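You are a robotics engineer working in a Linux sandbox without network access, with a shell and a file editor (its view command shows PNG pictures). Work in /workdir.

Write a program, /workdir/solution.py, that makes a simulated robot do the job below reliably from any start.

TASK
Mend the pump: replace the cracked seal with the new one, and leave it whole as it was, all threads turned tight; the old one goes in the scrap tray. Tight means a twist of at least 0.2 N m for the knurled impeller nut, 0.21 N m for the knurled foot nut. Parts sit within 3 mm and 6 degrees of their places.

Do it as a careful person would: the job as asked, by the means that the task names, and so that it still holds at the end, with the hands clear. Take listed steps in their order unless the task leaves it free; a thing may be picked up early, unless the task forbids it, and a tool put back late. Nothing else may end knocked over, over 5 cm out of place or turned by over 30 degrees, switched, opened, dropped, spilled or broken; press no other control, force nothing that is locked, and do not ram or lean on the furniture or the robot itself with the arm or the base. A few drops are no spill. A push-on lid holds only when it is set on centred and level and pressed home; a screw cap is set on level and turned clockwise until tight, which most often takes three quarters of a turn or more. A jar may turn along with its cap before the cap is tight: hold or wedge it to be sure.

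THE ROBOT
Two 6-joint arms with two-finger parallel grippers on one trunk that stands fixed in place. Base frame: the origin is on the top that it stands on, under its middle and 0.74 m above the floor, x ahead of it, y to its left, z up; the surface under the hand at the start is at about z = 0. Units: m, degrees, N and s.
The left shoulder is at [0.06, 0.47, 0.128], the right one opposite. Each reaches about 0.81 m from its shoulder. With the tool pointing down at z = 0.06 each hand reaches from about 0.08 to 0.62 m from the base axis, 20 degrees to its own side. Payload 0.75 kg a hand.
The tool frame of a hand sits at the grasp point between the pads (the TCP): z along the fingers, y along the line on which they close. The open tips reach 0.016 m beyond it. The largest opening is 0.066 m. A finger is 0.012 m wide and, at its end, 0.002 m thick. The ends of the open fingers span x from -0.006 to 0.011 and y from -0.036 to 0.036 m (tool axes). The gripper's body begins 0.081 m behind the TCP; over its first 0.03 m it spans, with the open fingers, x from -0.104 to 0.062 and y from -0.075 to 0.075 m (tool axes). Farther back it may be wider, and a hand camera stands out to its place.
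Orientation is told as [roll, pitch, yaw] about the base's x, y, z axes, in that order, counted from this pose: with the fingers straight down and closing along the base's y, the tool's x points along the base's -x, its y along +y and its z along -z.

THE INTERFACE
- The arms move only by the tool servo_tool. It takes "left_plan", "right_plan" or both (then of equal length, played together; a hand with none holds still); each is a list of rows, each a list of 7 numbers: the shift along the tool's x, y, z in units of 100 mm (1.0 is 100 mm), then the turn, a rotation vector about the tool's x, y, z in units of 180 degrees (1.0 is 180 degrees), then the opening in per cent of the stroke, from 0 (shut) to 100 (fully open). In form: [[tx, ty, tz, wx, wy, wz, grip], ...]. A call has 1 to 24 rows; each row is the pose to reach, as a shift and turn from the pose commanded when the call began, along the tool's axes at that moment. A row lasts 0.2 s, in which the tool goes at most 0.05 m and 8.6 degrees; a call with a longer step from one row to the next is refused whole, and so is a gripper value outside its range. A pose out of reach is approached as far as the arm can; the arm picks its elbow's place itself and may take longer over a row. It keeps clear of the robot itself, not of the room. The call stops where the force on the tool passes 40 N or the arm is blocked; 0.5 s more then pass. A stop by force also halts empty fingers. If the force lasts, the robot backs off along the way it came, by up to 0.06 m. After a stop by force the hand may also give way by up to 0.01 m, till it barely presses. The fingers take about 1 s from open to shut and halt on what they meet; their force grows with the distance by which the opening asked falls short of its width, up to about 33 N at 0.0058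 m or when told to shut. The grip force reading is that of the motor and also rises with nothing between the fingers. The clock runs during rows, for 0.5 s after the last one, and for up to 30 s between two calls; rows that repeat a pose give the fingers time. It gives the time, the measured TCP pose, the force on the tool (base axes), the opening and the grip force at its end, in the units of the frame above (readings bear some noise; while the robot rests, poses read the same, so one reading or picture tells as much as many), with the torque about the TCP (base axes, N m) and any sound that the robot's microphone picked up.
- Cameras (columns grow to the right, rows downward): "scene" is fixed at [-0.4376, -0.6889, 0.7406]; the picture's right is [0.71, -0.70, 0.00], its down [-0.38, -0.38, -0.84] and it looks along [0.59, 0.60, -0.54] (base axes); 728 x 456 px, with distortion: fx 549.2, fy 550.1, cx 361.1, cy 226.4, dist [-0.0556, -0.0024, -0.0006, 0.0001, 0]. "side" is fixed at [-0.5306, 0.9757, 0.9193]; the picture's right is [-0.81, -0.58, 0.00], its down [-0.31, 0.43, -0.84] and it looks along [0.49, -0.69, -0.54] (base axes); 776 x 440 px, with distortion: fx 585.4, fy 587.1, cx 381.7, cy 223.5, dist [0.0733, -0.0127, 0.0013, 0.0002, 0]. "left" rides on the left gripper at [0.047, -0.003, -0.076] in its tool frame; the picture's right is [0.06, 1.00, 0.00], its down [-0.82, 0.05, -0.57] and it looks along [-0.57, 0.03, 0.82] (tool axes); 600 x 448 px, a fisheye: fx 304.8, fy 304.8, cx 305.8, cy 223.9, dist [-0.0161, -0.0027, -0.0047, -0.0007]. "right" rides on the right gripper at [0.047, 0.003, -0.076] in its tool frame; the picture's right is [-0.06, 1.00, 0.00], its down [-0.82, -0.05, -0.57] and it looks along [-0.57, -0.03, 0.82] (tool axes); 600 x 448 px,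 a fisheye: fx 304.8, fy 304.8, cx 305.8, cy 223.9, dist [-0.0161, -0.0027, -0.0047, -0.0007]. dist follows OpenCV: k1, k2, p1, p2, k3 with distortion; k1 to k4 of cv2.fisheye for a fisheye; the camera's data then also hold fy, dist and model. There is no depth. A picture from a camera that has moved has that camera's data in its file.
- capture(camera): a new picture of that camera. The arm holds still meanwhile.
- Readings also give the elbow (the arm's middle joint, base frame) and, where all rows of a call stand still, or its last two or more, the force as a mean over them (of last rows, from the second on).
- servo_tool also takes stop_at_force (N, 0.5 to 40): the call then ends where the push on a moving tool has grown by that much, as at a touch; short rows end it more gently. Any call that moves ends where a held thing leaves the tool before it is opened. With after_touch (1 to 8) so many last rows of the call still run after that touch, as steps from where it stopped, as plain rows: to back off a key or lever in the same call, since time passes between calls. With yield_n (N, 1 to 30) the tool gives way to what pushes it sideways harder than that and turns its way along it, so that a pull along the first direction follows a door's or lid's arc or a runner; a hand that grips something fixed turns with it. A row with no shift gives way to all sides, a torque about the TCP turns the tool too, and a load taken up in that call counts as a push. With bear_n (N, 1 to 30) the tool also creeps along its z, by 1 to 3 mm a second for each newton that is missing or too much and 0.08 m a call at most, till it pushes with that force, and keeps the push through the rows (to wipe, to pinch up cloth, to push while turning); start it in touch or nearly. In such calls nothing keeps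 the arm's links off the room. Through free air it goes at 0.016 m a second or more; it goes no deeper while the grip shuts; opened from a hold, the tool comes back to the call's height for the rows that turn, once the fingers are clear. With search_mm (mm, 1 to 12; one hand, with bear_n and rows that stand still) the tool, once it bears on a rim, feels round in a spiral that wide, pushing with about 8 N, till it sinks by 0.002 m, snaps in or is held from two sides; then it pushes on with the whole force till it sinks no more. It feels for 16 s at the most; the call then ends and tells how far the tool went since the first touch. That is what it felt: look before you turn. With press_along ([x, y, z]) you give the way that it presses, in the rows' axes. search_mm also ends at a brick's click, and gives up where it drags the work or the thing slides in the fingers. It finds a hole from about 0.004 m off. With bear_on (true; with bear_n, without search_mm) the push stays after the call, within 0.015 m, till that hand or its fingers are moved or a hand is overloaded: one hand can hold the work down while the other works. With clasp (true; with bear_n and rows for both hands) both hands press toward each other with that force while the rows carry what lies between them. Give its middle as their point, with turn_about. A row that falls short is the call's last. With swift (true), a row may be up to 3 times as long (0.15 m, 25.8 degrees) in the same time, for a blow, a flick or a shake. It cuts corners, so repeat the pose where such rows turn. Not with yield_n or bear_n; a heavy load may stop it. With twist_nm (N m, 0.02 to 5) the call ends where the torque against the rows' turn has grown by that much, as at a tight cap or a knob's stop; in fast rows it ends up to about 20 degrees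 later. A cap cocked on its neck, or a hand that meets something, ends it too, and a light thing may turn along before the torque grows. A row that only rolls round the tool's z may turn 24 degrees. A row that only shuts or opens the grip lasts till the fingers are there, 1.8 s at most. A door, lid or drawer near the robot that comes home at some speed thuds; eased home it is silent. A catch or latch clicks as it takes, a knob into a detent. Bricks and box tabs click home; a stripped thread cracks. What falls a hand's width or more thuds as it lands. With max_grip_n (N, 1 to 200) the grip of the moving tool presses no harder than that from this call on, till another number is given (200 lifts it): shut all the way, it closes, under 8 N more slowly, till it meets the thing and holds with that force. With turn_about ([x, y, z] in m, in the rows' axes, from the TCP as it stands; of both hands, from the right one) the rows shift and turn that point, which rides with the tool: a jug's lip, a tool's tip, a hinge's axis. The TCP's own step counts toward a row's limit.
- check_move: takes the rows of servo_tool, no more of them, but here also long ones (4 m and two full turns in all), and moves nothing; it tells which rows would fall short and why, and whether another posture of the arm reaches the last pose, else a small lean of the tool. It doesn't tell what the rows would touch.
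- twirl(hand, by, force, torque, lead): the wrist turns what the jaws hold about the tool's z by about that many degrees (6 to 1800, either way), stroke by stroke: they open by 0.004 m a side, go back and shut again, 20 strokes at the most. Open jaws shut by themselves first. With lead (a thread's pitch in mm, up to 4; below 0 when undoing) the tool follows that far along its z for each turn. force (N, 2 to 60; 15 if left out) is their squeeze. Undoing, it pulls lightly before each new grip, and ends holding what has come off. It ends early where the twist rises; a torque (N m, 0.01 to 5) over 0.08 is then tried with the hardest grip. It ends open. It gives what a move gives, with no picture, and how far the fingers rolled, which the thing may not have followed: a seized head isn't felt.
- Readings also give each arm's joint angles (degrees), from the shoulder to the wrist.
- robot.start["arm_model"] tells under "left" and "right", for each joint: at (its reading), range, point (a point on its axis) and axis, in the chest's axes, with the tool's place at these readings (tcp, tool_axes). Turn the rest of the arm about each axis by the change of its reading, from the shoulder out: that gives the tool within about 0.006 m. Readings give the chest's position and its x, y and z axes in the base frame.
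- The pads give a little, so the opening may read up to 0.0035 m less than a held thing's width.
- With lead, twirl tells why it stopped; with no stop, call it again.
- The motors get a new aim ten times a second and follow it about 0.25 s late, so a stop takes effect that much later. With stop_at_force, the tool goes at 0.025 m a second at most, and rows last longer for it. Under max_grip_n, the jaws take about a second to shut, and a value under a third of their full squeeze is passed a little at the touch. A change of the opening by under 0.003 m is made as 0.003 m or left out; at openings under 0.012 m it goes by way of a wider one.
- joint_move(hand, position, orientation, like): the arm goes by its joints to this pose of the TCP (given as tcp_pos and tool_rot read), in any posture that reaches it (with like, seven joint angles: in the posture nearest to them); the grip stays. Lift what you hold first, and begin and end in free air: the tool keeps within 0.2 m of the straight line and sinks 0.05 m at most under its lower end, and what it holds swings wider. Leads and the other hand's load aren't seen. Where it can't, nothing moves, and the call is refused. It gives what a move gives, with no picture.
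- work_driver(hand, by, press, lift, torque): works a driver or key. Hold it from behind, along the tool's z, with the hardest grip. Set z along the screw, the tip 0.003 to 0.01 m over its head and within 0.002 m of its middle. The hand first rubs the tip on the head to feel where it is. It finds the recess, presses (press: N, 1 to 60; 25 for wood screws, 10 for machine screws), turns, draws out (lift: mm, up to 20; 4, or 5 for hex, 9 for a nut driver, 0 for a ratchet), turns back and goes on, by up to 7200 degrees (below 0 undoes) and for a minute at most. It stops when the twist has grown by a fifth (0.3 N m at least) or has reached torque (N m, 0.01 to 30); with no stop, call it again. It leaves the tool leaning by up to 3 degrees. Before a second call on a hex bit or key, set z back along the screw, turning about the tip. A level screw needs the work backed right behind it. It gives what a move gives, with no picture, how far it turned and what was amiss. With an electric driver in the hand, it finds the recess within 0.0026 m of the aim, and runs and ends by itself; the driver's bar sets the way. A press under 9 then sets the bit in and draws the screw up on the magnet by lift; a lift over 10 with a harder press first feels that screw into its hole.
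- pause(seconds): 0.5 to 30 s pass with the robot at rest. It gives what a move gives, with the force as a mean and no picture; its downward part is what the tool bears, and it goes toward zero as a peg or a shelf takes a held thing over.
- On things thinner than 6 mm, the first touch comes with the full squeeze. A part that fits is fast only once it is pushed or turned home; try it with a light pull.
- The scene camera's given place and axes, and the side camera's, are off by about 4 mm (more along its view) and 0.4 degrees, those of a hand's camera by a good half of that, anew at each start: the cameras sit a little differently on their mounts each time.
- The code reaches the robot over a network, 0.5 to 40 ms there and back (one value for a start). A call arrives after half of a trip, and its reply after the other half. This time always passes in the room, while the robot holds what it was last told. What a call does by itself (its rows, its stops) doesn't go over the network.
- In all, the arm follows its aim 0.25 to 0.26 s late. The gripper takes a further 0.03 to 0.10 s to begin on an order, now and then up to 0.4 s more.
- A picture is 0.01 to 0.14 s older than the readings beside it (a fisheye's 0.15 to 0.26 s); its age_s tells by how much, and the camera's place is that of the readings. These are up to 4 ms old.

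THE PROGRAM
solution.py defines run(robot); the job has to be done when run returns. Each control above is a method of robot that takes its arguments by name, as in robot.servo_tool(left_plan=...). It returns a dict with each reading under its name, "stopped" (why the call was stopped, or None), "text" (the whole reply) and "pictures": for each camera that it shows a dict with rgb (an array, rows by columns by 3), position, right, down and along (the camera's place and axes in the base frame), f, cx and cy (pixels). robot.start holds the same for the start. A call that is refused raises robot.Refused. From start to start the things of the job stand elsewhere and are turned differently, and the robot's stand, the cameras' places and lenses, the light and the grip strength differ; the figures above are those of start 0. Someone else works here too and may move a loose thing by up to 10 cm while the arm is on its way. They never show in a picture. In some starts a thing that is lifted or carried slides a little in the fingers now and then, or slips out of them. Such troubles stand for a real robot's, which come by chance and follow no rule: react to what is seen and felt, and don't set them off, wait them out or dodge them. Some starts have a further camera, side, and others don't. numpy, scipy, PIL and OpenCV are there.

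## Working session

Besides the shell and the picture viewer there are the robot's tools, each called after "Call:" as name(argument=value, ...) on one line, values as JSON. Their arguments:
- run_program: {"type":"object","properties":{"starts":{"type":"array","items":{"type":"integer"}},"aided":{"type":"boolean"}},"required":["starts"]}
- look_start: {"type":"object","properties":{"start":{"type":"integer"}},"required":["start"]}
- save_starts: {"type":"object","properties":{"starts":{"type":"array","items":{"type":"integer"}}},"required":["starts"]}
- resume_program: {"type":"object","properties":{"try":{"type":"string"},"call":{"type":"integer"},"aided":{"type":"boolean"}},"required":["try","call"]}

Start 0 reads:
t: 0.0
left_tcp_pos: [0.3172, 0.3739, 0.3248]
left_tool_rot: [0.3, 0.6, 0.0]
left_contact_force: [0.4, 0.8, 0.1]
left_torque: [0.01, 0.0, 0.0]
left_grip_width: 0.0661
left_grasp_force: 0.0
left_joint angles: [20.5, -12.9, 0.0, 85.3, 0.0, 108.3, 20.5]
left_elbow: [0.052, 0.4732, 0.4342]
right_tcp_pos: [0.3008, -0.4702, 0.3255]
right_tool_rot: [-0.1, 0.6, -0.1]
right_contact_force: [-0.5, 0.4, -1.1]
right_torque: [-0.02, -0.02, 0.02]
right_grip_width: 0.0661
right_grasp_force: 0.1
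right_joint angles: [0.0, -19.1, 0.0, 90.8, -0.1, 108.9, 0.0]
right_elbow: [0.018, -0.4699, 0.4309]
chest position: [-0.0001, 0.0, 0.1278]
chest axes: [[1.0, 0.0, 0.0], [0.0, 1.0, 0.0], [0.0, 0.0, 1.0]]
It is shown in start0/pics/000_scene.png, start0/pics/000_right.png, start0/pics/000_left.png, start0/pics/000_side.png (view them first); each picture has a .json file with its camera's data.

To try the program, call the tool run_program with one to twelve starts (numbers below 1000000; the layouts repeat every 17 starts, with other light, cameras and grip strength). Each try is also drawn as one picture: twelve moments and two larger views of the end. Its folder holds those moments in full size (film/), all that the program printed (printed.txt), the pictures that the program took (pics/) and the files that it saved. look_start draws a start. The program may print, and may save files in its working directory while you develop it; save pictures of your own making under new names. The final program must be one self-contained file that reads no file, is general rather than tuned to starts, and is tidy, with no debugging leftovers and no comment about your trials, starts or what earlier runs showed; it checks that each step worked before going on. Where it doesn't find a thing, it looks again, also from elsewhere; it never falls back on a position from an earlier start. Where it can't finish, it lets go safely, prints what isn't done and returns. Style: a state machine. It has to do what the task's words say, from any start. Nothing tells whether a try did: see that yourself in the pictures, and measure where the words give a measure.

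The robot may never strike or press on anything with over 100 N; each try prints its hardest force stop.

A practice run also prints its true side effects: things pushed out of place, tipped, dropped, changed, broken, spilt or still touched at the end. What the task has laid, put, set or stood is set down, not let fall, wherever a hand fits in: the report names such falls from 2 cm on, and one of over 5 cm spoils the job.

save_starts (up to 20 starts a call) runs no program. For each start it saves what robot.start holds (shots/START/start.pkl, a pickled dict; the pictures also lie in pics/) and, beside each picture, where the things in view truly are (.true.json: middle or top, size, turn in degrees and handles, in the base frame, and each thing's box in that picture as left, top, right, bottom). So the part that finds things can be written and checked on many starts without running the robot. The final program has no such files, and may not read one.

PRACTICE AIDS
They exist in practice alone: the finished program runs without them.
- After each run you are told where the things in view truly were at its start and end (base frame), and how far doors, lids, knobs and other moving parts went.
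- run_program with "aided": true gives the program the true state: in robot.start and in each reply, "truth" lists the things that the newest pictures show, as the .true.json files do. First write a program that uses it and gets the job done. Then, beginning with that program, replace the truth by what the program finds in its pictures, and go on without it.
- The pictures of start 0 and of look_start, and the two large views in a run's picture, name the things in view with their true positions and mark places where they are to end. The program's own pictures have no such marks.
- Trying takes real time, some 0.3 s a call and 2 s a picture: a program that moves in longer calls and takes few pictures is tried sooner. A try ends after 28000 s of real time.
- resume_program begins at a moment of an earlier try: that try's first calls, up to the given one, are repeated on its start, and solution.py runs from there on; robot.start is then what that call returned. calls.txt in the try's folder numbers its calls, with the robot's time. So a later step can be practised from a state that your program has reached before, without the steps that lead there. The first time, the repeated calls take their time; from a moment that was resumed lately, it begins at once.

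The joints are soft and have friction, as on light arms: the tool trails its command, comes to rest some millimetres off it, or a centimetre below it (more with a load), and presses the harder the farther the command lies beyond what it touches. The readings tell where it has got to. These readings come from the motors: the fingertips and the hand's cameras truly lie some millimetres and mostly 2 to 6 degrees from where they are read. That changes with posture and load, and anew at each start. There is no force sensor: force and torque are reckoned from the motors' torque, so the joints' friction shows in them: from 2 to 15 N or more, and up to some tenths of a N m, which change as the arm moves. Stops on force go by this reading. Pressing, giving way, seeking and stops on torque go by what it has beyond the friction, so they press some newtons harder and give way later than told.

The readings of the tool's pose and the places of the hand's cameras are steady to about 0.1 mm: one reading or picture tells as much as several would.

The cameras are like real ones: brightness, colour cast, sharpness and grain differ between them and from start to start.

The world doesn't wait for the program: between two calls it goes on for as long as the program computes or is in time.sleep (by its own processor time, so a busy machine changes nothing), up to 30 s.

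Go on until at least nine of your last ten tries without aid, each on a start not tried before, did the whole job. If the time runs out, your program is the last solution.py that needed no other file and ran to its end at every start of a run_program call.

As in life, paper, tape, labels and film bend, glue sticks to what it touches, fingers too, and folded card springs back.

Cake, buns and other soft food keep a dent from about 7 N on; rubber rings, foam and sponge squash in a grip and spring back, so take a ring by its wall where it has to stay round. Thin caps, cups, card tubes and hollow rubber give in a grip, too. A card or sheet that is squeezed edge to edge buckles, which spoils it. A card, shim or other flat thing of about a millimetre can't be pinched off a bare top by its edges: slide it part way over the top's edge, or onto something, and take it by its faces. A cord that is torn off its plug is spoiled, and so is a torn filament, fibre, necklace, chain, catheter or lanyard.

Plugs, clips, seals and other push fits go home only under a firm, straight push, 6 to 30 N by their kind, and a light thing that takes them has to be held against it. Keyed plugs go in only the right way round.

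```bash
cd /workdir; ls -laR . | head -60; cat start0/pics/*.json | head -150; nproc; python3 -V
```

```text
.:
total 16
drwxr-xr-x  4 agent agent 4096 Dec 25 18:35 .
drwxr-xr-x 22 root  root  4096 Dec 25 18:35 ..
drwxr-xr-x  2 agent agent 4096 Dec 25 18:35 pics
drwxr-xr-x  3 agent agent 4096 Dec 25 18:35 start0

./pics:
total 8
drwxr-xr-x 2 agent agent 4096 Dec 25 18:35 .
drwxr-xr-x 4 agent agent 4096 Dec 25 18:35 ..

./start0:
total 12
drwxr-xr-x 3 agent agent 4096 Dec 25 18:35 .
drwxr-xr-x 4 agent agent 4096 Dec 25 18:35 ..
drwxr-xr-x 2 agent agent 4096 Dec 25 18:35 pics

./start0/pics:
total 1644
drwxr-xr-x 2 agent agent   4096 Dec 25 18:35 .
drwxr-xr-x 3 agent agent   4096 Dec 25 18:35 ..
-rw-r--r-- 1 agent agent    276 Jan  1  1970 000_left.json
-rw-r--r-- 1 agent agent 426332 Jan  1  1970 000_left.png
-rw-r--r-- 1 agent agent    279 Jan  1  1970 000_right.json
-rw-r--r-- 1 agent agent 317352 Jan  1  1970 000_right.png
-rw-r--r-- 1 agent agent    280 Jan  1  1970 000_scene.json
-rw-r--r-- 1 agent agent 422013 Jan  1  1970 000_scene.png
-rw-r--r-- 1 agent agent    278 Jan  1  1970 000_side.json
-rw-r--r-- 1 agent agent 481541 Jan  1  1970 000_side.png
{"position": [0.2707, 0.371, 0.4009], "right": [-0.0605, 0.9982, 0.0041], "down": [0.8229, 0.0477, 0.5661], "along": [0.5649, 0.0376, -0.8243], "f": 304.8, "cx": 305.8, "cy": 223.9, "fy": 304.8, "dist": [-0.0161, -0.0027, -0.0047, -0.0007], "model": "fisheye", "age_s": 0.199}{"position": [0.2553, -0.467, 0.4009], "right": [0.0618, 0.9981, -0.0034], "down": [0.8229, -0.0489, 0.5661], "along": [0.5649, -0.0378, -0.8243], "f": 304.8, "cx": 305.8, "cy": 223.9, "fy": 304.8, "dist": [-0.0161, -0.0027, -0.0047, -0.0007], "model": "fisheye", "age_s": 0.172}{"position": [-0.4376, -0.6889, 0.7406], "right": [0.7129, -0.7013, 0.0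], "down": [-0.3783, -0.3845, -0.8421], "along": [0.5906, 0.6003, -0.5394], "f": 549.2, "cx": 361.1, "cy": 226.4, "fy": 550.1, "dist": [-0.0556, -0.0024, -0.0006, 0.0001, 0], "model": "radial", "age_s": 0.042}{"position": [-0.5306, 0.9757, 0.9193], "right": [-0.8118, -0.5839, 0.0], "down": [-0.3127, 0.4348, -0.8445], "along": [0.4931, -0.6856, -0.5355], "f": 585.4, "cx": 381.7, "cy": 223.5, "fy": 587.1, "dist": [0.0733, -0.0127, 0.0013, 0.0002, 0], "model": "radial", "age_s": 0.045}2
Python 3.13.15
```

View /workdir/start0/pics/000_scene.png

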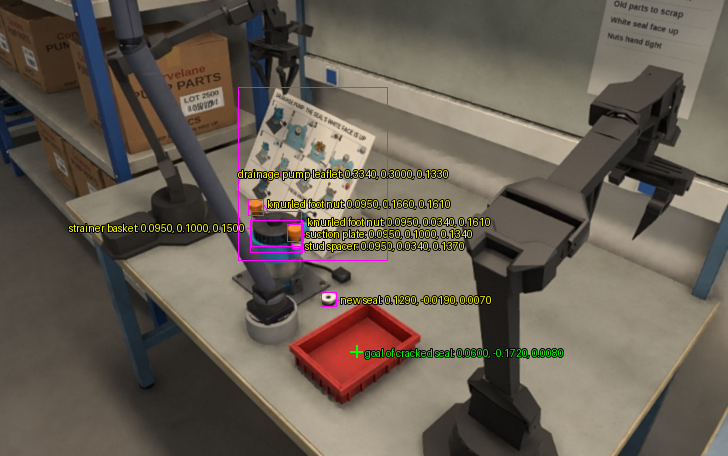

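View /workdir/start0/pics/000_side.png

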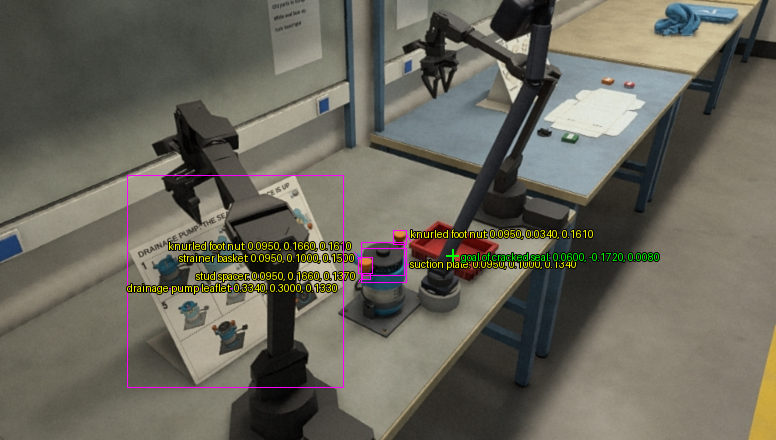

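View /workdir/start0/pics/000_left.png

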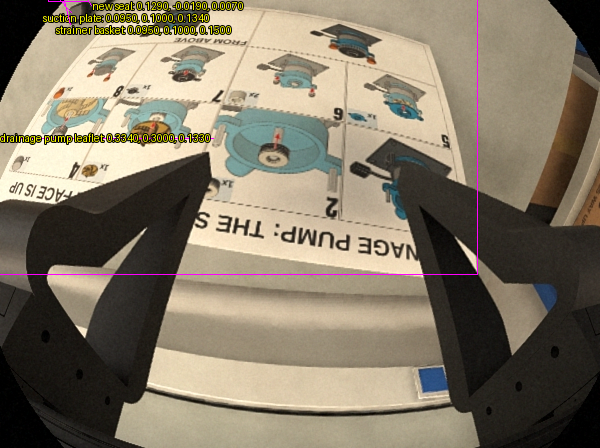

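View /workdir/start0/pics/000_right.png

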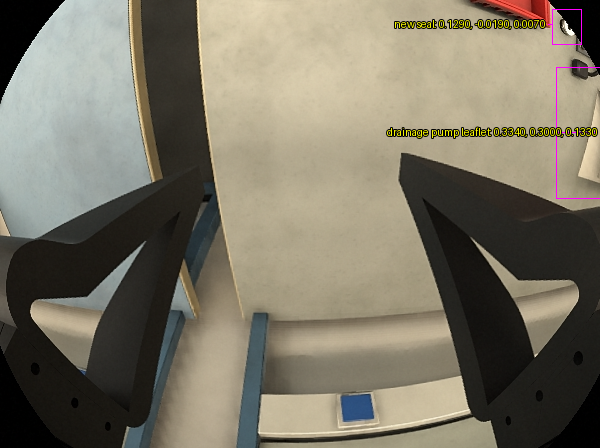

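Call:
save_starts(starts=[0,1,2,3,4,5,6,7,8,9,10,11,12,13,14,15,16])

```text
shots/0: start.pkl, pics/000_scene.true.json, pics/000_right.true.json, pics/000_left.true.json, pics/000_side.true.json
shots/1: start.pkl, pics/000_scene.true.json, pics/000_right.true.json, pics/000_left.true.json, pics/000_side.true.json
shots/2: start.pkl, pics/000_scene.true.json, pics/000_right.true.json, pics/000_left.true.json, pics/000_side.true.json
shots/3: start.pkl, pics/000_scene.true.json, pics/000_right.true.json, pics/000_left.true.json, pics/000_side.true.json
shots/4: start.pkl, pics/000_scene.true.json, pics/000_right.true.json, pics/000_left.true.json, pics/000_side.true.json
shots/5: start.pkl, pics/000_scene.true.json, pics/000_right.true.json, pics/000_left.true.json, pics/000_side.true.json
shots/6: start.pkl, pics/000_scene.true.json, pics/000_right.true.json, pics/000_left.true.json, pics/000_side.true.json
shots/7: start.pkl, pics/000_scene.true.json, pics/000_right.true.json, pics/000_left.true.json, pics/000_side.true.json
shots/8: start.pkl, pics/000_scene.true.json, pics/000_right.true.json, pics/000_left.true.json, pics/000_side.true.json
shots/9: start.pkl, pics/000_scene.true.json, pics/000_right.true.json, pics/000_left.true.json, pics/000_side.true.json
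shots/10: start.pkl, pics/000_scene.true.json, pics/000_right.true.json, pics/000_left.true.json, pics/000_side.true.json
shots/11: start.pkl, pics/000_scene.true.json, pics/000_right.true.json, pics/000_left.true.json, pics/000_side.true.json
shots/12: start.pkl, pics/000_scene.true.json, pics/000_right.true.json, pics/000_left.true.json, pics/000_side.true.json
shots/13: start.pkl, pics/000_scene.true.json, pics/000_right.true.json, pics/000_left.true.json, pics/000_side.true.json
shots/14: start.pkl, pics/000_scene.true.json, pics/000_right.true.json, pics/000_left.true.json, pics/000_side.true.json
shots/15: start.pkl, pics/000_scene.true.json, pics/000_right.true.json, pics/000_left.true.json, pics/000_side.true.json
shots/16: start.pkl, pics/000_scene.true.json, pics/000_right.true.json, pics/000_left.true.json, pics/000_side.true.json
```

```bash
cd /workdir; ls shots/0 shots/0/pics; cat shots/0/pics/000_scene.true.json; echo; python3 -c "
import pickle
d=pickle.load(open('shots/0/start.pkl','rb'))
for k,v in d.items():
    if k=='pictures': print(k,{a:{x:(y.shape if hasattr(y,'shape') and x=='rgb' else y) for x,y in b.items()} for a,b in v.items()})
    else: print(k,v)
"; pip list 2>/dev/null
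```

```text
shots/0:
pics
start.pkl

shots/0/pics:
000_left.json
000_left.png
000_left.true.json
000_right.json
000_right.png
000_right.true.json
000_scene.json
000_scene.png
000_scene.true.json
000_side.json
000_side.png
000_side.true.json
{"time_s": 0.0, "things": [{"name": "new seal", "centre": [0.129, -0.019, 0.007], "size": [0.03, 0.03, 0.014], "yaw": -75.0, "tilt": 0, "foot_top_z": [0.0, 0.014], "box": [321, 292, 336, 306]}, {"name": "suction plate", "centre": [0.095, 0.1, 0.134], "size": [0.154, 0.104, 0.02], "yaw": -90.0, "tilt": 0, "foot_top_z": [0.124, 0.144], "box": [250, 220, 302, 252]}, {"name": "strainer basket", "centre": [0.095, 0.1, 0.15], "size": [0.154, 0.092, 0.039], "yaw": -90.0, "tilt": 0, "foot_top_z": [0.13, 0.169], "box": [251, 211, 301, 246]}, {"name": "stud spacer", "centre": [0.095, 0.166, 0.137], "size": [0.018, 0.018, 0.014], "yaw": -90.0, "tilt": 0, "foot_top_z": [0.13, 0.144]}, {"name": "stud spacer", "centre": [0.095, 0.034, 0.137], "size": [0.018, 0.018, 0.014], "yaw": -90.0, "tilt": 0, "foot_top_z": [0.13, 0.144], "box": [292, 243, 301, 248]}, {"name": "knurled foot nut", "centre": [0.095, 0.166, 0.161], "size": [0.028, 0.028, 0.026], "yaw": -90.0, "tilt": 0, "foot_top_z": [0.148, 0.174], "box": [248, 199, 263, 215]}, {"name": "knurled foot nut", "centre": [0.095, 0.034, 0.161], "size": [0.028, 0.028, 0.026], "yaw": -90.0, "tilt": 0, "foot_top_z": [0.148, 0.174], "box": [287, 224, 303, 241]}, {"name": "scrap tray", "top": [0.06, -0.172, 0.008], "size": [0.164, 0.114], "yaw": 178.0}, {"name": "drainage pump leaflet", "centre": [0.334, 0.3, 0.133], "size": [0.42, 0.193, 0.265], "yaw": -96.0, "tilt": 0, "foot_top_z": [0.0, 0.265], "box": [238, 87, 387, 260]}]}
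stopped None
text t: 0.0
left_tcp_pos: [0.3172, 0.3739, 0.3248]
left_tool_rot: [0.3, 0.6, 0.0]
left_contact_force: [0.4, 0.8, 0.1]
left_torque: [0.01, 0.0, 0.0]
left_grip_width: 0.0661
left_grasp_force: 0.0
left_joint angles: [20.5, -12.9, 0.0, 85.3, 0.0, 108.3, 20.5]
left_elbow: [0.052, 0.4732, 0.4342]
right_tcp_pos: [0.3008, -0.4702, 0.3255]
right_tool_rot: [-0.1, 0.6, -0.1]
right_contact_force: [-0.5, 0.4, -1.1]
right_torque: [-0.02, -0.02, 0.02]
right_grip_width: 0.0661
right_grasp_force: 0.1
right_joint angles: [0.0, -19.1, 0.0, 90.8, -0.1, 108.9, 0.0]
right_elbow: [0.018, -0.4699, 0.4309]
chest position: [-0.0001, 0.0, 0.1278]
chest axes: [[1.0, 0.0, 0.0], [0.0, 1.0, 0.0], [0.0, 0.0, 1.0]]
t 0.0
left_tcp_pos [0.3172, 0.3739, 0.3248]
left_tool_rot [0.3, 0.6, 0.0]
left_contact_force [0.4, 0.8, 0.1]
left_torque [0.01, 0.0, 0.0]
left_grip_width 0.0661
left_grasp_force 0.0
left_joint angles [20.5, -12.9, 0.0, 85.3, 0.0, 108.3, 20.5]
left_elbow [0.052, 0.4732, 0.4342]
right_tcp_pos [0.3008, -0.4702, 0.3255]
right_tool_rot [-0.1, 0.6, -0.1]
right_contact_force [-0.5, 0.4, -1.1]
right_torque [-0.02, -0.02, 0.02]
right_grip_width 0.0661
right_grasp_force 0.1
right_joint angles [0.0, -19.1, 0.0, 90.8, -0.1, 108.9, 0.0]
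right_elbow [0.018, -0.4699, 0.4309]
chest position [-0.0001, 0.0, 0.1278]
chest axes [[1.0, 0.0, 0.0], [0.0, 1.0, 0.0], [0.0, 0.0, 1.0]]
pictures {'scene': {'position': array([-0.4376, -0.6889,  0.7406]), 'right': array([ 0.7129, -0.7013,  0.    ]), 'down': array([-0.3783, -0.3845, -0.8421]), 'along': array([ 0.5906,  0.6003, -0.5394]), 'f': 549.2, 'cx': 361.1, 'cy': 226.4, 'fy': 550.1, 'dist': array([-0.0556, -0.0024, -0.0006,  0.0001,  0.    ]), 'model': 'radial', 'age_s': 0.042, 'rgb': (456, 728, 3)}, 'right': {'position': array([ 0.2553, -0.467 ,  0.4009]), 'right': array([ 0.0618,  0.9981, -0.0034]), 'down': array([ 0.8229, -0.0489,  0.5661]), 'along': array([ 0.5649, -0.0378, -0.8243]), 'f': 304.8, 'cx': 305.8, 'cy': 223.9, 'fy': 304.8, 'dist': array([-0.0161, -0.0027, -0.0047, -0.0007]), 'model': 'fisheye', 'age_s': 0.172, 'rgb': (448, 600, 3)}, 'left': {'position': array([0.2707, 0.371 , 0.4009]), 'right': array([-0.0605,  0.9982,  0.0041]), 'down': array([0.8229, 0.0477, 0.5661]), 'along': array([ 0.5649,  0.0376, -0.8243]), 'f': 304.8, 'cx': 305.8, 'cy': 223.9, 'fy': 304.8, 'dist': array([-0.0161, -0.0027, -0.0047, -0.0007]), 'model': 'fisheye', 'age_s': 0.199, 'rgb': (448, 600, 3)}, 'side': {'position': array([-0.5306,  0.9757,  0.9193]), 'right': array([-0.8118, -0.5839,  0.    ]), 'down': array([-0.3127,  0.4348, -0.8445]), 'along': array([ 0.4931, -0.6856, -0.5355]), 'f': 585.4, 'cx': 381.7, 'cy': 223.5, 'fy': 587.1, 'dist': array([ 0.0733, -0.0127,  0.0013,  0.0002,  0.    ]), 'model': 'radial', 'age_s': 0.045, 'rgb': (440, 776, 3)}}
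arm_model {'left': {'at': [20.51, -12.91, 0.0, 85.32, -0.02, 108.29, 20.49], 'range': [[-175.0, 175.0], [-104.0, 70.0], [0.0, 0.0], [2.0, 178.0], [-175.0, 175.0], [-105.0, 126.0], [-175.0, 175.0]], 'point': [[0.06, 0.47, -0.048], [0.06, 0.47, 0.0], [0.06, 0.47, 0.0], [0.0516, 0.4731, 0.3058], [0.2302, 0.4064, 0.3662], [0.3194, 0.373, 0.3964], [0.3183, 0.3734, 0.2917]], 'axis': [[0.0, 0.0, -1.0], [0.3503, 0.9366, 0.0], [0.0, 0.0, 0.0], [0.3503, 0.9366, 0.0], [-0.8929, 0.3339, -0.3021], [0.3502, 0.9367, 0.0003], [0.0114, -0.0046, 0.9999]], 'slides': [False, False, False, False, False, False, False], 'tcp': [0.3172, 0.3739, 0.1967], 'tool_axes': [[-0.9999, -0.0007, 0.0106], [-0.0006, 1.0, 0.0046], [-0.0106, 0.0046, -0.9999]]}, 'right': {'at': [0.01, -19.11, 0.0, 90.83, -0.07, 108.92, 0.05], 'range': [[-175.0, 175.0], [-104.0, 70.0], [0.0, 0.0], [2.0, 178.0], [-175.0, 175.0], [-105.0, 126.0], [-175.0, 175.0]], 'point': [[0.06, -0.47, -0.048], [0.06, -0.47, 0.0], [0.06, -0.47, 0.0], [0.0181, -0.47, 0.303], [0.208, -0.47, 0.3657], [0.3029, -0.47, 0.3971], [0.3018, -0.4701, 0.2924]], 'axis': [[0.0, 0.0, 1.0], [-0.0001, 1.0, 0.0], [0.0, 0.0, 0.0], [-0.0001, 1.0, 0.0], [0.9495, 0.0001, 0.3136], [0.0003, 1.0, -0.0012], [-0.0112, -0.0012, -0.9999]], 'slides': [False, False, False, False, False, False, False], 'tcp': [0.3008, -0.4702, 0.1974], 'tool_axes': [[-0.9999, 0.0019, 0.0104], [0.0019, 1.0, -0.0012], [-0.0104, -0.0012, -0.9999]]}}
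```

```bash
cd /workdir; python3 -c "
import pickle,json,glob
for s in range(17):
    d=pickle.load(open(f'shots/{s}/start.pkl','rb'))
    th={}
    for f in sorted(glob.glob(f'shots/{s}/pics/*.true.json')):
        for t in json.load(open(f))['things']:
            th[(t['name'],tuple(t.get('centre',t.get('top'))))]=(t['size'],t['yaw'])
    print('==',s,list(d['pictures']),d['left_tcp_pos'],d['right_tcp_pos'],d['chest position'],d['pictures']['scene']['position'])
    for k,v in sorted(th.items()): print('   ',k,v)
"; python3 -c "import cv2,scipy,numpy;print(cv2.__version__,scipy.__version__,numpy.__version__)"; python3 -c "import mujoco"; python3 -c "import matplotlib"
```

```text
== 0 ['scene', 'right', 'left', 'side'] [0.3172, 0.3739, 0.3248] [0.3008, -0.4702, 0.3255] [-0.0001, 0.0, 0.1278] [-0.4376 -0.6889  0.7406]
    ('drainage pump leaflet', (0.334, 0.3, 0.133)) ([0.42, 0.193, 0.265], -96.0)
    ('knurled foot nut', (0.095, 0.034, 0.161)) ([0.028, 0.028, 0.026], -90.0)
    ('knurled foot nut', (0.095, 0.166, 0.161)) ([0.028, 0.028, 0.026], -90.0)
    ('new seal', (0.129, -0.019, 0.007)) ([0.03, 0.03, 0.014], -75.0)
    ('scrap tray', (0.06, -0.172, 0.008)) ([0.164, 0.114], 178.0)
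    ('strainer basket', (0.095, 0.1, 0.15)) ([0.154, 0.092, 0.039], -90.0)
    ('stud spacer', (0.095, 0.034, 0.137)) ([0.018, 0.018, 0.014], -90.0)
    ('stud spacer', (0.095, 0.166, 0.137)) ([0.018, 0.018, 0.014], -90.0)
    ('suction plate', (0.095, 0.1, 0.134)) ([0.154, 0.104, 0.02], -90.0)
== 1 ['scene', 'right', 'left', 'side'] [0.3007, 0.4698, 0.3244] [0.2715, -0.2266, 0.3242] [-0.0001, 0.0, 0.1279] [-0.4699 -0.5352  0.7263]
    ('drainage pump leaflet', (0.51, 0.341, 0.133)) ([0.42, 0.193, 0.265], -89.0)
    ('knurled foot nut', (0.145, -0.066, 0.161)) ([0.028, 0.028, 0.026], -90.0)
    ('knurled foot nut', (0.145, 0.066, 0.161)) ([0.028, 0.028, 0.026], -90.0)
    ('new seal', (0.1, -0.162, 0.007)) ([0.03, 0.03, 0.014], 75.0)
    ('scrap tray', (0.22, -0.26, 0.008)) ([0.164, 0.114], -90.0)
    ('scrap tray', (0.22, -0.26, 0.022)) ([0.18, 0.13, 0.044], -90.0)
    ('strainer basket', (0.145, 0.0, 0.15)) ([0.154, 0.092, 0.039], -90.0)
    ('stud spacer', (0.145, -0.066, 0.137)) ([0.018, 0.018, 0.014], -90.0)
    ('stud spacer', (0.145, 0.066, 0.137)) ([0.018, 0.018, 0.014], -90.0)
    ('suction plate', (0.145, 0.0, 0.134)) ([0.154, 0.104, 0.02], -90.0)
== 2 ['scene', 'right', 'left', 'side'] [0.2763, 0.0838, 0.3232] [0.2637, -0.1177, 0.323] [-0.0001, 0.0001, 0.1279] [-0.0609  0.6322  0.946 ]
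    ('drainage pump leaflet', (0.587, 0.232, 0.133)) ([0.42, 0.193, 0.265], -92.0)
    ('knurled foot nut', (0.145, -0.016, 0.161)) ([0.028, 0.028, 0.026], -90.0)
    ('knurled foot nut', (0.145, 0.116, 0.161)) ([0.028, 0.028, 0.026], -90.0)
    ('new seal', (0.115, -0.084, 0.007)) ([0.03, 0.03, 0.014], 142.0)
    ('scrap tray', (0.22, -0.21, 0.008)) ([0.164, 0.114], -90.0)
    ('scrap tray', (0.22, -0.21, 0.022)) ([0.18, 0.13, 0.044], -90.0)
    ('strainer basket', (0.145, 0.05, 0.15)) ([0.154, 0.092, 0.039], -90.0)
    ('stud spacer', (0.145, -0.016, 0.137)) ([0.018, 0.018, 0.014], -90.0)
    ('stud spacer', (0.145, 0.116, 0.137)) ([0.018, 0.018, 0.014], -90.0)
    ('suction plate', (0.145, 0.05, 0.134)) ([0.154, 0.104, 0.02], -90.0)
== 3 ['scene', 'right', 'left', 'side'] [0.3014, 0.4696, 0.3501] [0.3057, -0.2847, 0.3551] [-0.0001, 0.0, 0.1278] [-0.3546 -0.4875  0.7724]
    ('drainage pump leaflet', (0.517, 0.208, 0.133)) ([0.42, 0.193, 0.265], -90.0)
    ('knurled foot nut', (0.145, -0.066, 0.161)) ([0.028, 0.028, 0.026], -90.0)
    ('knurled foot nut', (0.145, 0.066, 0.161)) ([0.028, 0.028, 0.026], -90.0)
    ('new seal', (0.042, -0.161, 0.007)) ([0.03, 0.03, 0.014], -124.0)
    ('scrap tray', (0.176, -0.213, 0.008)) ([0.164, 0.114], -80.0)
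    ('scrap tray', (0.176, -0.213, 0.022)) ([0.18, 0.13, 0.044], -80.0)
    ('strainer basket', (0.145, 0.0, 0.15)) ([0.154, 0.092, 0.039], -90.0)
    ('stud spacer', (0.145, -0.066, 0.137)) ([0.018, 0.018, 0.014], -90.0)
    ('stud spacer', (0.145, 0.066, 0.137)) ([0.018, 0.018, 0.014], -90.0)
    ('suction plate', (0.145, 0.0, 0.134)) ([0.154, 0.104, 0.02], -90.0)
== 4 ['scene', 'right', 'left', 'side'] [0.3007, 0.4699, 0.325] [0.2548, -0.1353, 0.3233] [0.0001, -0.0, 0.128] [-0.4436 -0.4576  0.7623]
    ('drainage pump leaflet', (0.417, 0.267, 0.133)) ([0.42, 0.193, 0.265], -101.0)
    ('knurled foot nut', (0.145, -0.016, 0.161)) ([0.028, 0.028, 0.026], -90.0)
    ('knurled foot nut', (0.145, 0.116, 0.161)) ([0.028, 0.028, 0.026], -90.0)
    ('new seal', (0.065, -0.202, 0.007)) ([0.03, 0.03, 0.014], 114.0)
    ('scrap tray', (0.22, -0.21, 0.008)) ([0.164, 0.114], -90.0)
    ('scrap tray', (0.22, -0.21, 0.022)) ([0.18, 0.13, 0.044], -90.0)
    ('strainer basket', (0.145, 0.05, 0.15)) ([0.154, 0.092, 0.039], -90.0)
    ('stud spacer', (0.145, -0.016, 0.137)) ([0.018, 0.018, 0.014], -90.0)
    ('stud spacer', (0.145, 0.116, 0.137)) ([0.018, 0.018, 0.014], -90.0)
    ('suction plate', (0.145, 0.05, 0.134)) ([0.154, 0.104, 0.02], -90.0)
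== 5 ['scene', 'right', 'left', 'side'] [0.3554, 0.4845, 0.3243] [0.3003, -0.4704, 0.3249] [-0.0001, 0.0001, 0.1281] [-0.3315  0.6691  0.9268]
    ('drainage pump leaflet', (0.547, 0.376, 0.133)) ([0.42, 0.193, 0.265], -97.0)
    ('knurled foot nut', (0.145, 0.084, 0.161)) ([0.028, 0.028, 0.026], -90.0)
    ('knurled foot nut', (0.145, 0.216, 0.161)) ([0.028, 0.028, 0.026], -90.0)
    ('new seal', (0.124, 0.033, 0.007)) ([0.03, 0.03, 0.014], 28.0)
    ('scrap tray', (0.22, -0.11, 0.008)) ([0.164, 0.114], -90.0)
    ('strainer basket', (0.145, 0.15, 0.15)) ([0.154, 0.092, 0.039], -90.0)
    ('stud spacer', (0.145, 0.084, 0.137)) ([0.018, 0.018, 0.014], -90.0)
    ('stud spacer', (0.145, 0.216, 0.137)) ([0.018, 0.018, 0.014], -90.0)
    ('suction plate', (0.145, 0.15, 0.134)) ([0.154, 0.104, 0.02], -90.0)
== 6 ['scene', 'right', 'left', 'side'] [0.2871, 0.2067, 0.3235] [0.3005, -0.4699, 0.3249] [0.0, -0.0001, 0.1281] [-0.1802  0.6024  0.992 ]
    ('drainage pump leaflet', (0.6, 0.321, 0.133)) ([0.42, 0.193, 0.265], -75.0)
    ('knurled foot nut', (0.145, 0.034, 0.161)) ([0.028, 0.028, 0.026], -90.0)
    ('knurled foot nut', (0.145, 0.166, 0.161)) ([0.028, 0.028, 0.026], -90.0)
    ('new seal', (0.011, -0.202, 0.007)) ([0.03, 0.03, 0.014], -144.0)
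    ('scrap tray', (0.179, -0.095, 0.008)) ([0.164, 0.114], 76.0)
    ('scrap tray', (0.179, -0.095, 0.022)) ([0.18, 0.13, 0.044], 76.0)
    ('strainer basket', (0.145, 0.1, 0.15)) ([0.154, 0.092, 0.039], -90.0)
    ('stud spacer', (0.145, 0.034, 0.137)) ([0.018, 0.018, 0.014], -90.0)
    ('stud spacer', (0.145, 0.166, 0.137)) ([0.018, 0.018, 0.014], -90.0)
    ('suction plate', (0.145, 0.1, 0.134)) ([0.154, 0.104, 0.02], -90.0)
== 7 ['scene', 'right', 'left', 'side'] [0.2968, 0.1924, 0.3239] [0.3008, -0.4697, 0.3249] [-0.0001, 0.0001, 0.1279] [-0.3266 -0.6736  0.8429]
    ('drainage pump leaflet', (0.431, 0.428, 0.133)) ([0.42, 0.193, 0.265], -87.0)
    ('knurled foot nut', (0.145, 0.034, 0.161)) ([0.028, 0.028, 0.026], -90.0)
    ('knurled foot nut', (0.145, 0.166, 0.161)) ([0.028, 0.028, 0.026], -90.0)
    ('new seal', (0.245, -0.016, 0.007)) ([0.03, 0.03, 0.014], 109.0)
    ('scrap tray', (0.22, -0.16, 0.008)) ([0.164, 0.114], -90.0)
    ('scrap tray', (0.22, -0.16, 0.022)) ([0.18, 0.13, 0.044], -90.0)
    ('strainer basket', (0.145, 0.1, 0.15)) ([0.154, 0.092, 0.039], -90.0)
    ('stud spacer', (0.145, 0.034, 0.137)) ([0.018, 0.018, 0.014], -90.0)
    ('stud spacer', (0.145, 0.166, 0.137)) ([0.018, 0.018, 0.014], -90.0)
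    ('suction plate', (0.145, 0.1, 0.134)) ([0.154, 0.104, 0.02], -90.0)
== 8 ['scene', 'right', 'left', 'side'] [0.2805, 0.2165, 0.3242] [0.3009, -0.47, 0.3255] [-0.0, 0.0001, 0.1279] [ 0.5379 -0.5827  0.9576]
    ('drainage pump leaflet', (0.362, 0.467, 0.133)) ([0.42, 0.193, 0.265], -109.0)
    ('knurled foot nut', (0.095, 0.034, 0.161)) ([0.028, 0.028, 0.026], -90.0)
    ('knurled foot nut', (0.095, 0.166, 0.161)) ([0.028, 0.028, 0.026], -90.0)
    ('new seal', (0.072, -0.084, 0.007)) ([0.03, 0.03, 0.014], -12.0)
    ('scrap tray', (0.17, -0.16, 0.008)) ([0.164, 0.114], -90.0)
    ('strainer basket', (0.095, 0.1, 0.15)) ([0.154, 0.092, 0.039], -90.0)
    ('stud spacer', (0.095, 0.034, 0.137)) ([0.018, 0.018, 0.014], -90.0)
    ('stud spacer', (0.095, 0.166, 0.137)) ([0.018, 0.018, 0.014], -90.0)
    ('suction plate', (0.095, 0.1, 0.134)) ([0.154, 0.104, 0.02], -90.0)
== 9 ['scene', 'right', 'left', 'side'] [0.2726, 0.0956, 0.3232] [0.3035, -0.1807, 0.3234] [-0.0001, 0.0001, 0.1281] [-0.2281 -0.5097  0.9351]
    ('drainage pump leaflet', (0.479, 0.178, 0.133)) ([0.42, 0.193, 0.265], -97.0)
    ('knurled foot nut', (0.145, -0.066, 0.161)) ([0.028, 0.028, 0.026], -90.0)
    ('knurled foot nut', (0.145, 0.066, 0.161)) ([0.028, 0.028, 0.026], -90.0)
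    ('new seal', (0.091, 0.1, 0.007)) ([0.03, 0.03, 0.014], 52.0)
    ('scrap tray', (0.22, -0.26, 0.008)) ([0.164, 0.114], -90.0)
    ('scrap tray', (0.22, -0.26, 0.022)) ([0.18, 0.13, 0.044], -90.0)
    ('strainer basket', (0.145, 0.0, 0.15)) ([0.154, 0.092, 0.039], -90.0)
    ('stud spacer', (0.145, -0.066, 0.137)) ([0.018, 0.018, 0.014], -90.0)
    ('stud spacer', (0.145, 0.066, 0.137)) ([0.018, 0.018, 0.014], -90.0)
    ('suction plate', (0.145, 0.0, 0.134)) ([0.154, 0.104, 0.02], -90.0)
== 10 ['scene', 'right', 'left', 'side'] [0.2971, 0.1914, 0.3236] [0.3007, -0.47, 0.3251] [0.0001, -0.0002, 0.128] [0.2847 0.8942 0.7591]
    ('drainage pump leaflet', (0.535, 0.293, 0.133)) ([0.42, 0.193, 0.265], -111.0)
    ('knurled foot nut', (0.145, 0.034, 0.161)) ([0.028, 0.028, 0.026], -90.0)
    ('knurled foot nut', (0.145, 0.166, 0.161)) ([0.028, 0.028, 0.026], -90.0)
    ('new seal', (0.119, -0.04, 0.007)) ([0.03, 0.03, 0.014], -97.0)
    ('scrap tray', (0.22, -0.16, 0.008)) ([0.164, 0.114], -90.0)
    ('scrap tray', (0.22, -0.16, 0.022)) ([0.18, 0.13, 0.044], -90.0)
    ('strainer basket', (0.145, 0.1, 0.15)) ([0.154, 0.092, 0.039], -90.0)
    ('stud spacer', (0.145, 0.034, 0.137)) ([0.018, 0.018, 0.014], -90.0)
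    ('stud spacer', (0.145, 0.166, 0.137)) ([0.018, 0.018, 0.014], -90.0)
    ('suction plate', (0.145, 0.1, 0.134)) ([0.154, 0.104, 0.02], -90.0)
== 11 ['scene', 'right', 'left', 'side'] [0.2732, 0.094, 0.3228] [0.2587, -0.1281, 0.3233] [0.0002, -0.0001, 0.128] [-0.1194  0.7024  0.8989]
    ('drainage pump leaflet', (0.575, 0.233, 0.133)) ([0.42, 0.193, 0.265], -106.0)
    ('knurled foot nut', (0.145, -0.016, 0.161)) ([0.028, 0.028, 0.026], -90.0)
    ('knurled foot nut', (0.145, 0.116, 0.161)) ([0.028, 0.028, 0.026], -90.0)
    ('new seal', (0.082, -0.124, 0.007)) ([0.03, 0.03, 0.014], -40.0)
    ('scrap tray', (0.22, -0.21, 0.008)) ([0.164, 0.114], -90.0)
    ('scrap tray', (0.22, -0.21, 0.022)) ([0.18, 0.13, 0.044], -90.0)
    ('strainer basket', (0.145, 0.05, 0.15)) ([0.154, 0.092, 0.039], -90.0)
    ('stud spacer', (0.145, -0.016, 0.137)) ([0.018, 0.018, 0.014], -90.0)
    ('stud spacer', (0.145, 0.116, 0.137)) ([0.018, 0.018, 0.014], -90.0)
    ('suction plate', (0.145, 0.05, 0.134)) ([0.154, 0.104, 0.02], -90.0)
== 12 ['scene', 'right', 'left', 'side'] [0.3009, 0.4704, 0.3248] [0.2936, -0.2986, 0.3244] [-0.0, -0.0, 0.128] [-0.0694  0.7035  0.8807]
    ('drainage pump leaflet', (0.535, 0.171, 0.133)) ([0.42, 0.193, 0.265], -90.0)
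    ('knurled foot nut', (0.145, -0.066, 0.161)) ([0.028, 0.028, 0.026], -90.0)
    ('knurled foot nut', (0.145, 0.066, 0.161)) ([0.028, 0.028, 0.026], -90.0)
    ('new seal', (-0.005, -0.208, 0.007)) ([0.03, 0.03, 0.014], -2.0)
    ('scrap tray', (0.22, -0.26, 0.008)) ([0.164, 0.114], -90.0)
    ('scrap tray', (0.22, -0.26, 0.022)) ([0.18, 0.13, 0.044], -90.0)
    ('strainer basket', (0.145, 0.0, 0.15)) ([0.154, 0.092, 0.039], -90.0)
    ('stud spacer', (0.145, -0.066, 0.137)) ([0.018, 0.018, 0.014], -90.0)
    ('stud spacer', (0.145, 0.066, 0.137)) ([0.018, 0.018, 0.014], -90.0)
    ('suction plate', (0.145, 0.0, 0.134)) ([0.154, 0.104, 0.02], -90.0)
== 13 ['scene', 'right', 'left', 'side'] [0.3056, 0.2858, 0.3242] [0.3006, -0.4702, 0.3251] [0.0001, -0.0001, 0.128] [-0.2837 -0.6839  0.8605]
    ('drainage pump leaflet', (0.512, 0.357, 0.133)) ([0.42, 0.193, 0.265], -92.0)
    ('knurled foot nut', (0.145, 0.034, 0.161)) ([0.028, 0.028, 0.026], -90.0)
    ('knurled foot nut', (0.145, 0.166, 0.161)) ([0.028, 0.028, 0.026], -90.0)
    ('new seal', (0.156, -0.009, 0.007)) ([0.03, 0.03, 0.014], -29.0)
    ('scrap tray', (0.22, -0.16, 0.008)) ([0.164, 0.114], -90.0)
    ('scrap tray', (0.22, -0.16, 0.022)) ([0.18, 0.13, 0.044], -90.0)
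    ('strainer basket', (0.145, 0.1, 0.15)) ([0.154, 0.092, 0.039], -90.0)
    ('stud spacer', (0.145, 0.034, 0.137)) ([0.018, 0.018, 0.014], -90.0)
    ('stud spacer', (0.145, 0.166, 0.137)) ([0.018, 0.018, 0.014], -90.0)
    ('suction plate', (0.145, 0.1, 0.134)) ([0.154, 0.104, 0.02], -90.0)
== 14 ['scene', 'right', 'left', 'side'] [0.2983, 0.3895, 0.3613] [0.3009, -0.4697, 0.3253] [-0.0001, 0.0002, 0.1281] [-0.2336  0.5585  1.0259]
    ('drainage pump leaflet', (0.408, 0.295, 0.133)) ([0.42, 0.193, 0.265], -96.0)
    ('knurled foot nut', (0.145, 0.034, 0.161)) ([0.028, 0.028, 0.026], -90.0)
    ('knurled foot nut', (0.145, 0.166, 0.161)) ([0.028, 0.028, 0.026], -90.0)
    ('new seal', (0.048, 0.132, 0.007)) ([0.03, 0.03, 0.014], -8.0)
    ('scrap tray', (0.22, -0.16, 0.008)) ([0.164, 0.114], -90.0)
    ('scrap tray', (0.22, -0.16, 0.022)) ([0.18, 0.13, 0.044], -90.0)
    ('strainer basket', (0.145, 0.1, 0.15)) ([0.154, 0.092, 0.039], -90.0)
    ('stud spacer', (0.145, 0.034, 0.137)) ([0.018, 0.018, 0.014], -90.0)
    ('stud spacer', (0.145, 0.166, 0.137)) ([0.018, 0.018, 0.014], -90.0)
    ('suction plate', (0.145, 0.1, 0.134)) ([0.154, 0.104, 0.02], -90.0)
== 15 ['scene', 'right', 'left', 'side'] [0.2778, 0.2191, 0.3241] [0.277, -0.0816, 0.3229] [0.0, -0.0002, 0.1282] [-0.5709  0.6124  0.6884]
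    ('drainage pump leaflet', (0.381, 0.384, 0.133)) ([0.42, 0.193, 0.265], -69.0)
    ('knurled foot nut', (0.145, 0.034, 0.161)) ([0.028, 0.028, 0.026], -90.0)
    ('knurled foot nut', (0.145, 0.166, 0.161)) ([0.028, 0.028, 0.026], -90.0)
    ('new seal', (0.006, -0.195, 0.007)) ([0.03, 0.03, 0.014], 39.0)
    ('scrap tray', (0.175, -0.111, 0.008)) ([0.164, 0.114], 70.0)
    ('scrap tray', (0.175, -0.111, 0.022)) ([0.18, 0.13, 0.044], 70.0)
    ('strainer basket', (0.145, 0.1, 0.15)) ([0.154, 0.092, 0.039], -90.0)
    ('stud spacer', (0.145, 0.034, 0.137)) ([0.018, 0.018, 0.014], -90.0)
    ('stud spacer', (0.145, 0.166, 0.137)) ([0.018, 0.018, 0.014], -90.0)
    ('suction plate', (0.145, 0.1, 0.134)) ([0.154, 0.104, 0.02], -90.0)
== 16 ['scene', 'right', 'left', 'side'] [0.2698, 0.1036, 0.3236] [0.2547, -0.1359, 0.3237] [-0.0001, 0.0, 0.1279] [-0.3217  0.8755  1.2019]
    ('drainage pump leaflet', (0.443, 0.346, 0.133)) ([0.42, 0.193, 0.265], -100.0)
    ('knurled foot nut', (0.145, -0.016, 0.161)) ([0.028, 0.028, 0.026], -90.0)
    ('knurled foot nut', (0.145, 0.116, 0.161)) ([0.028, 0.028, 0.026], -90.0)
    ('new seal', (0.119, -0.145, 0.007)) ([0.03, 0.03, 0.014], 159.0)
    ('scrap tray', (0.22, -0.21, 0.008)) ([0.164, 0.114], -90.0)
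    ('scrap tray', (0.22, -0.21, 0.022)) ([0.18, 0.13, 0.044], -90.0)
    ('strainer basket', (0.145, 0.05, 0.15)) ([0.154, 0.092, 0.039], -90.0)
    ('stud spacer', (0.145, -0.016, 0.137)) ([0.018, 0.018, 0.014], -90.0)
    ('stud spacer', (0.145, 0.116, 0.137)) ([0.018, 0.018, 0.014], -90.0)
    ('suction plate', (0.145, 0.05, 0.134)) ([0.154, 0.104, 0.02], -90.0)
4.12.0 1.16.1 2.3.5Traceback (most recent call last):
  File "<string>", line 1, in <module>
    import matplotlib
ModuleNotFoundError: No module named 'matplotlib'
```

```bash
cd /workdir; mkdir -p v; python3 -c "
import pickle,cv2,numpy as np
ims=[]
for s in range(17):
    d=pickle.load(open(f'shots/{s}/start.pkl','rb'))
    im=d['pictures']['scene']['rgb'][:,:,::-1]
    im=cv2.resize(im,(640,400)).copy(); cv2.putText(im,str(s),(10,30),0,1,(0,255,255),2)
    ims.append(im)
ims.append(ims[0]*0)
cv2.imwrite('v/a.png',np.vstack([np.hstack(ims[i*3:i*3+3]) for i in range(3)]))
cv2.imwrite('v/b.png',np.vstack([np.hstack(ims[i*3:i*3+3]) for i in range(3,6)]))
"
```

```text
(no output)
```

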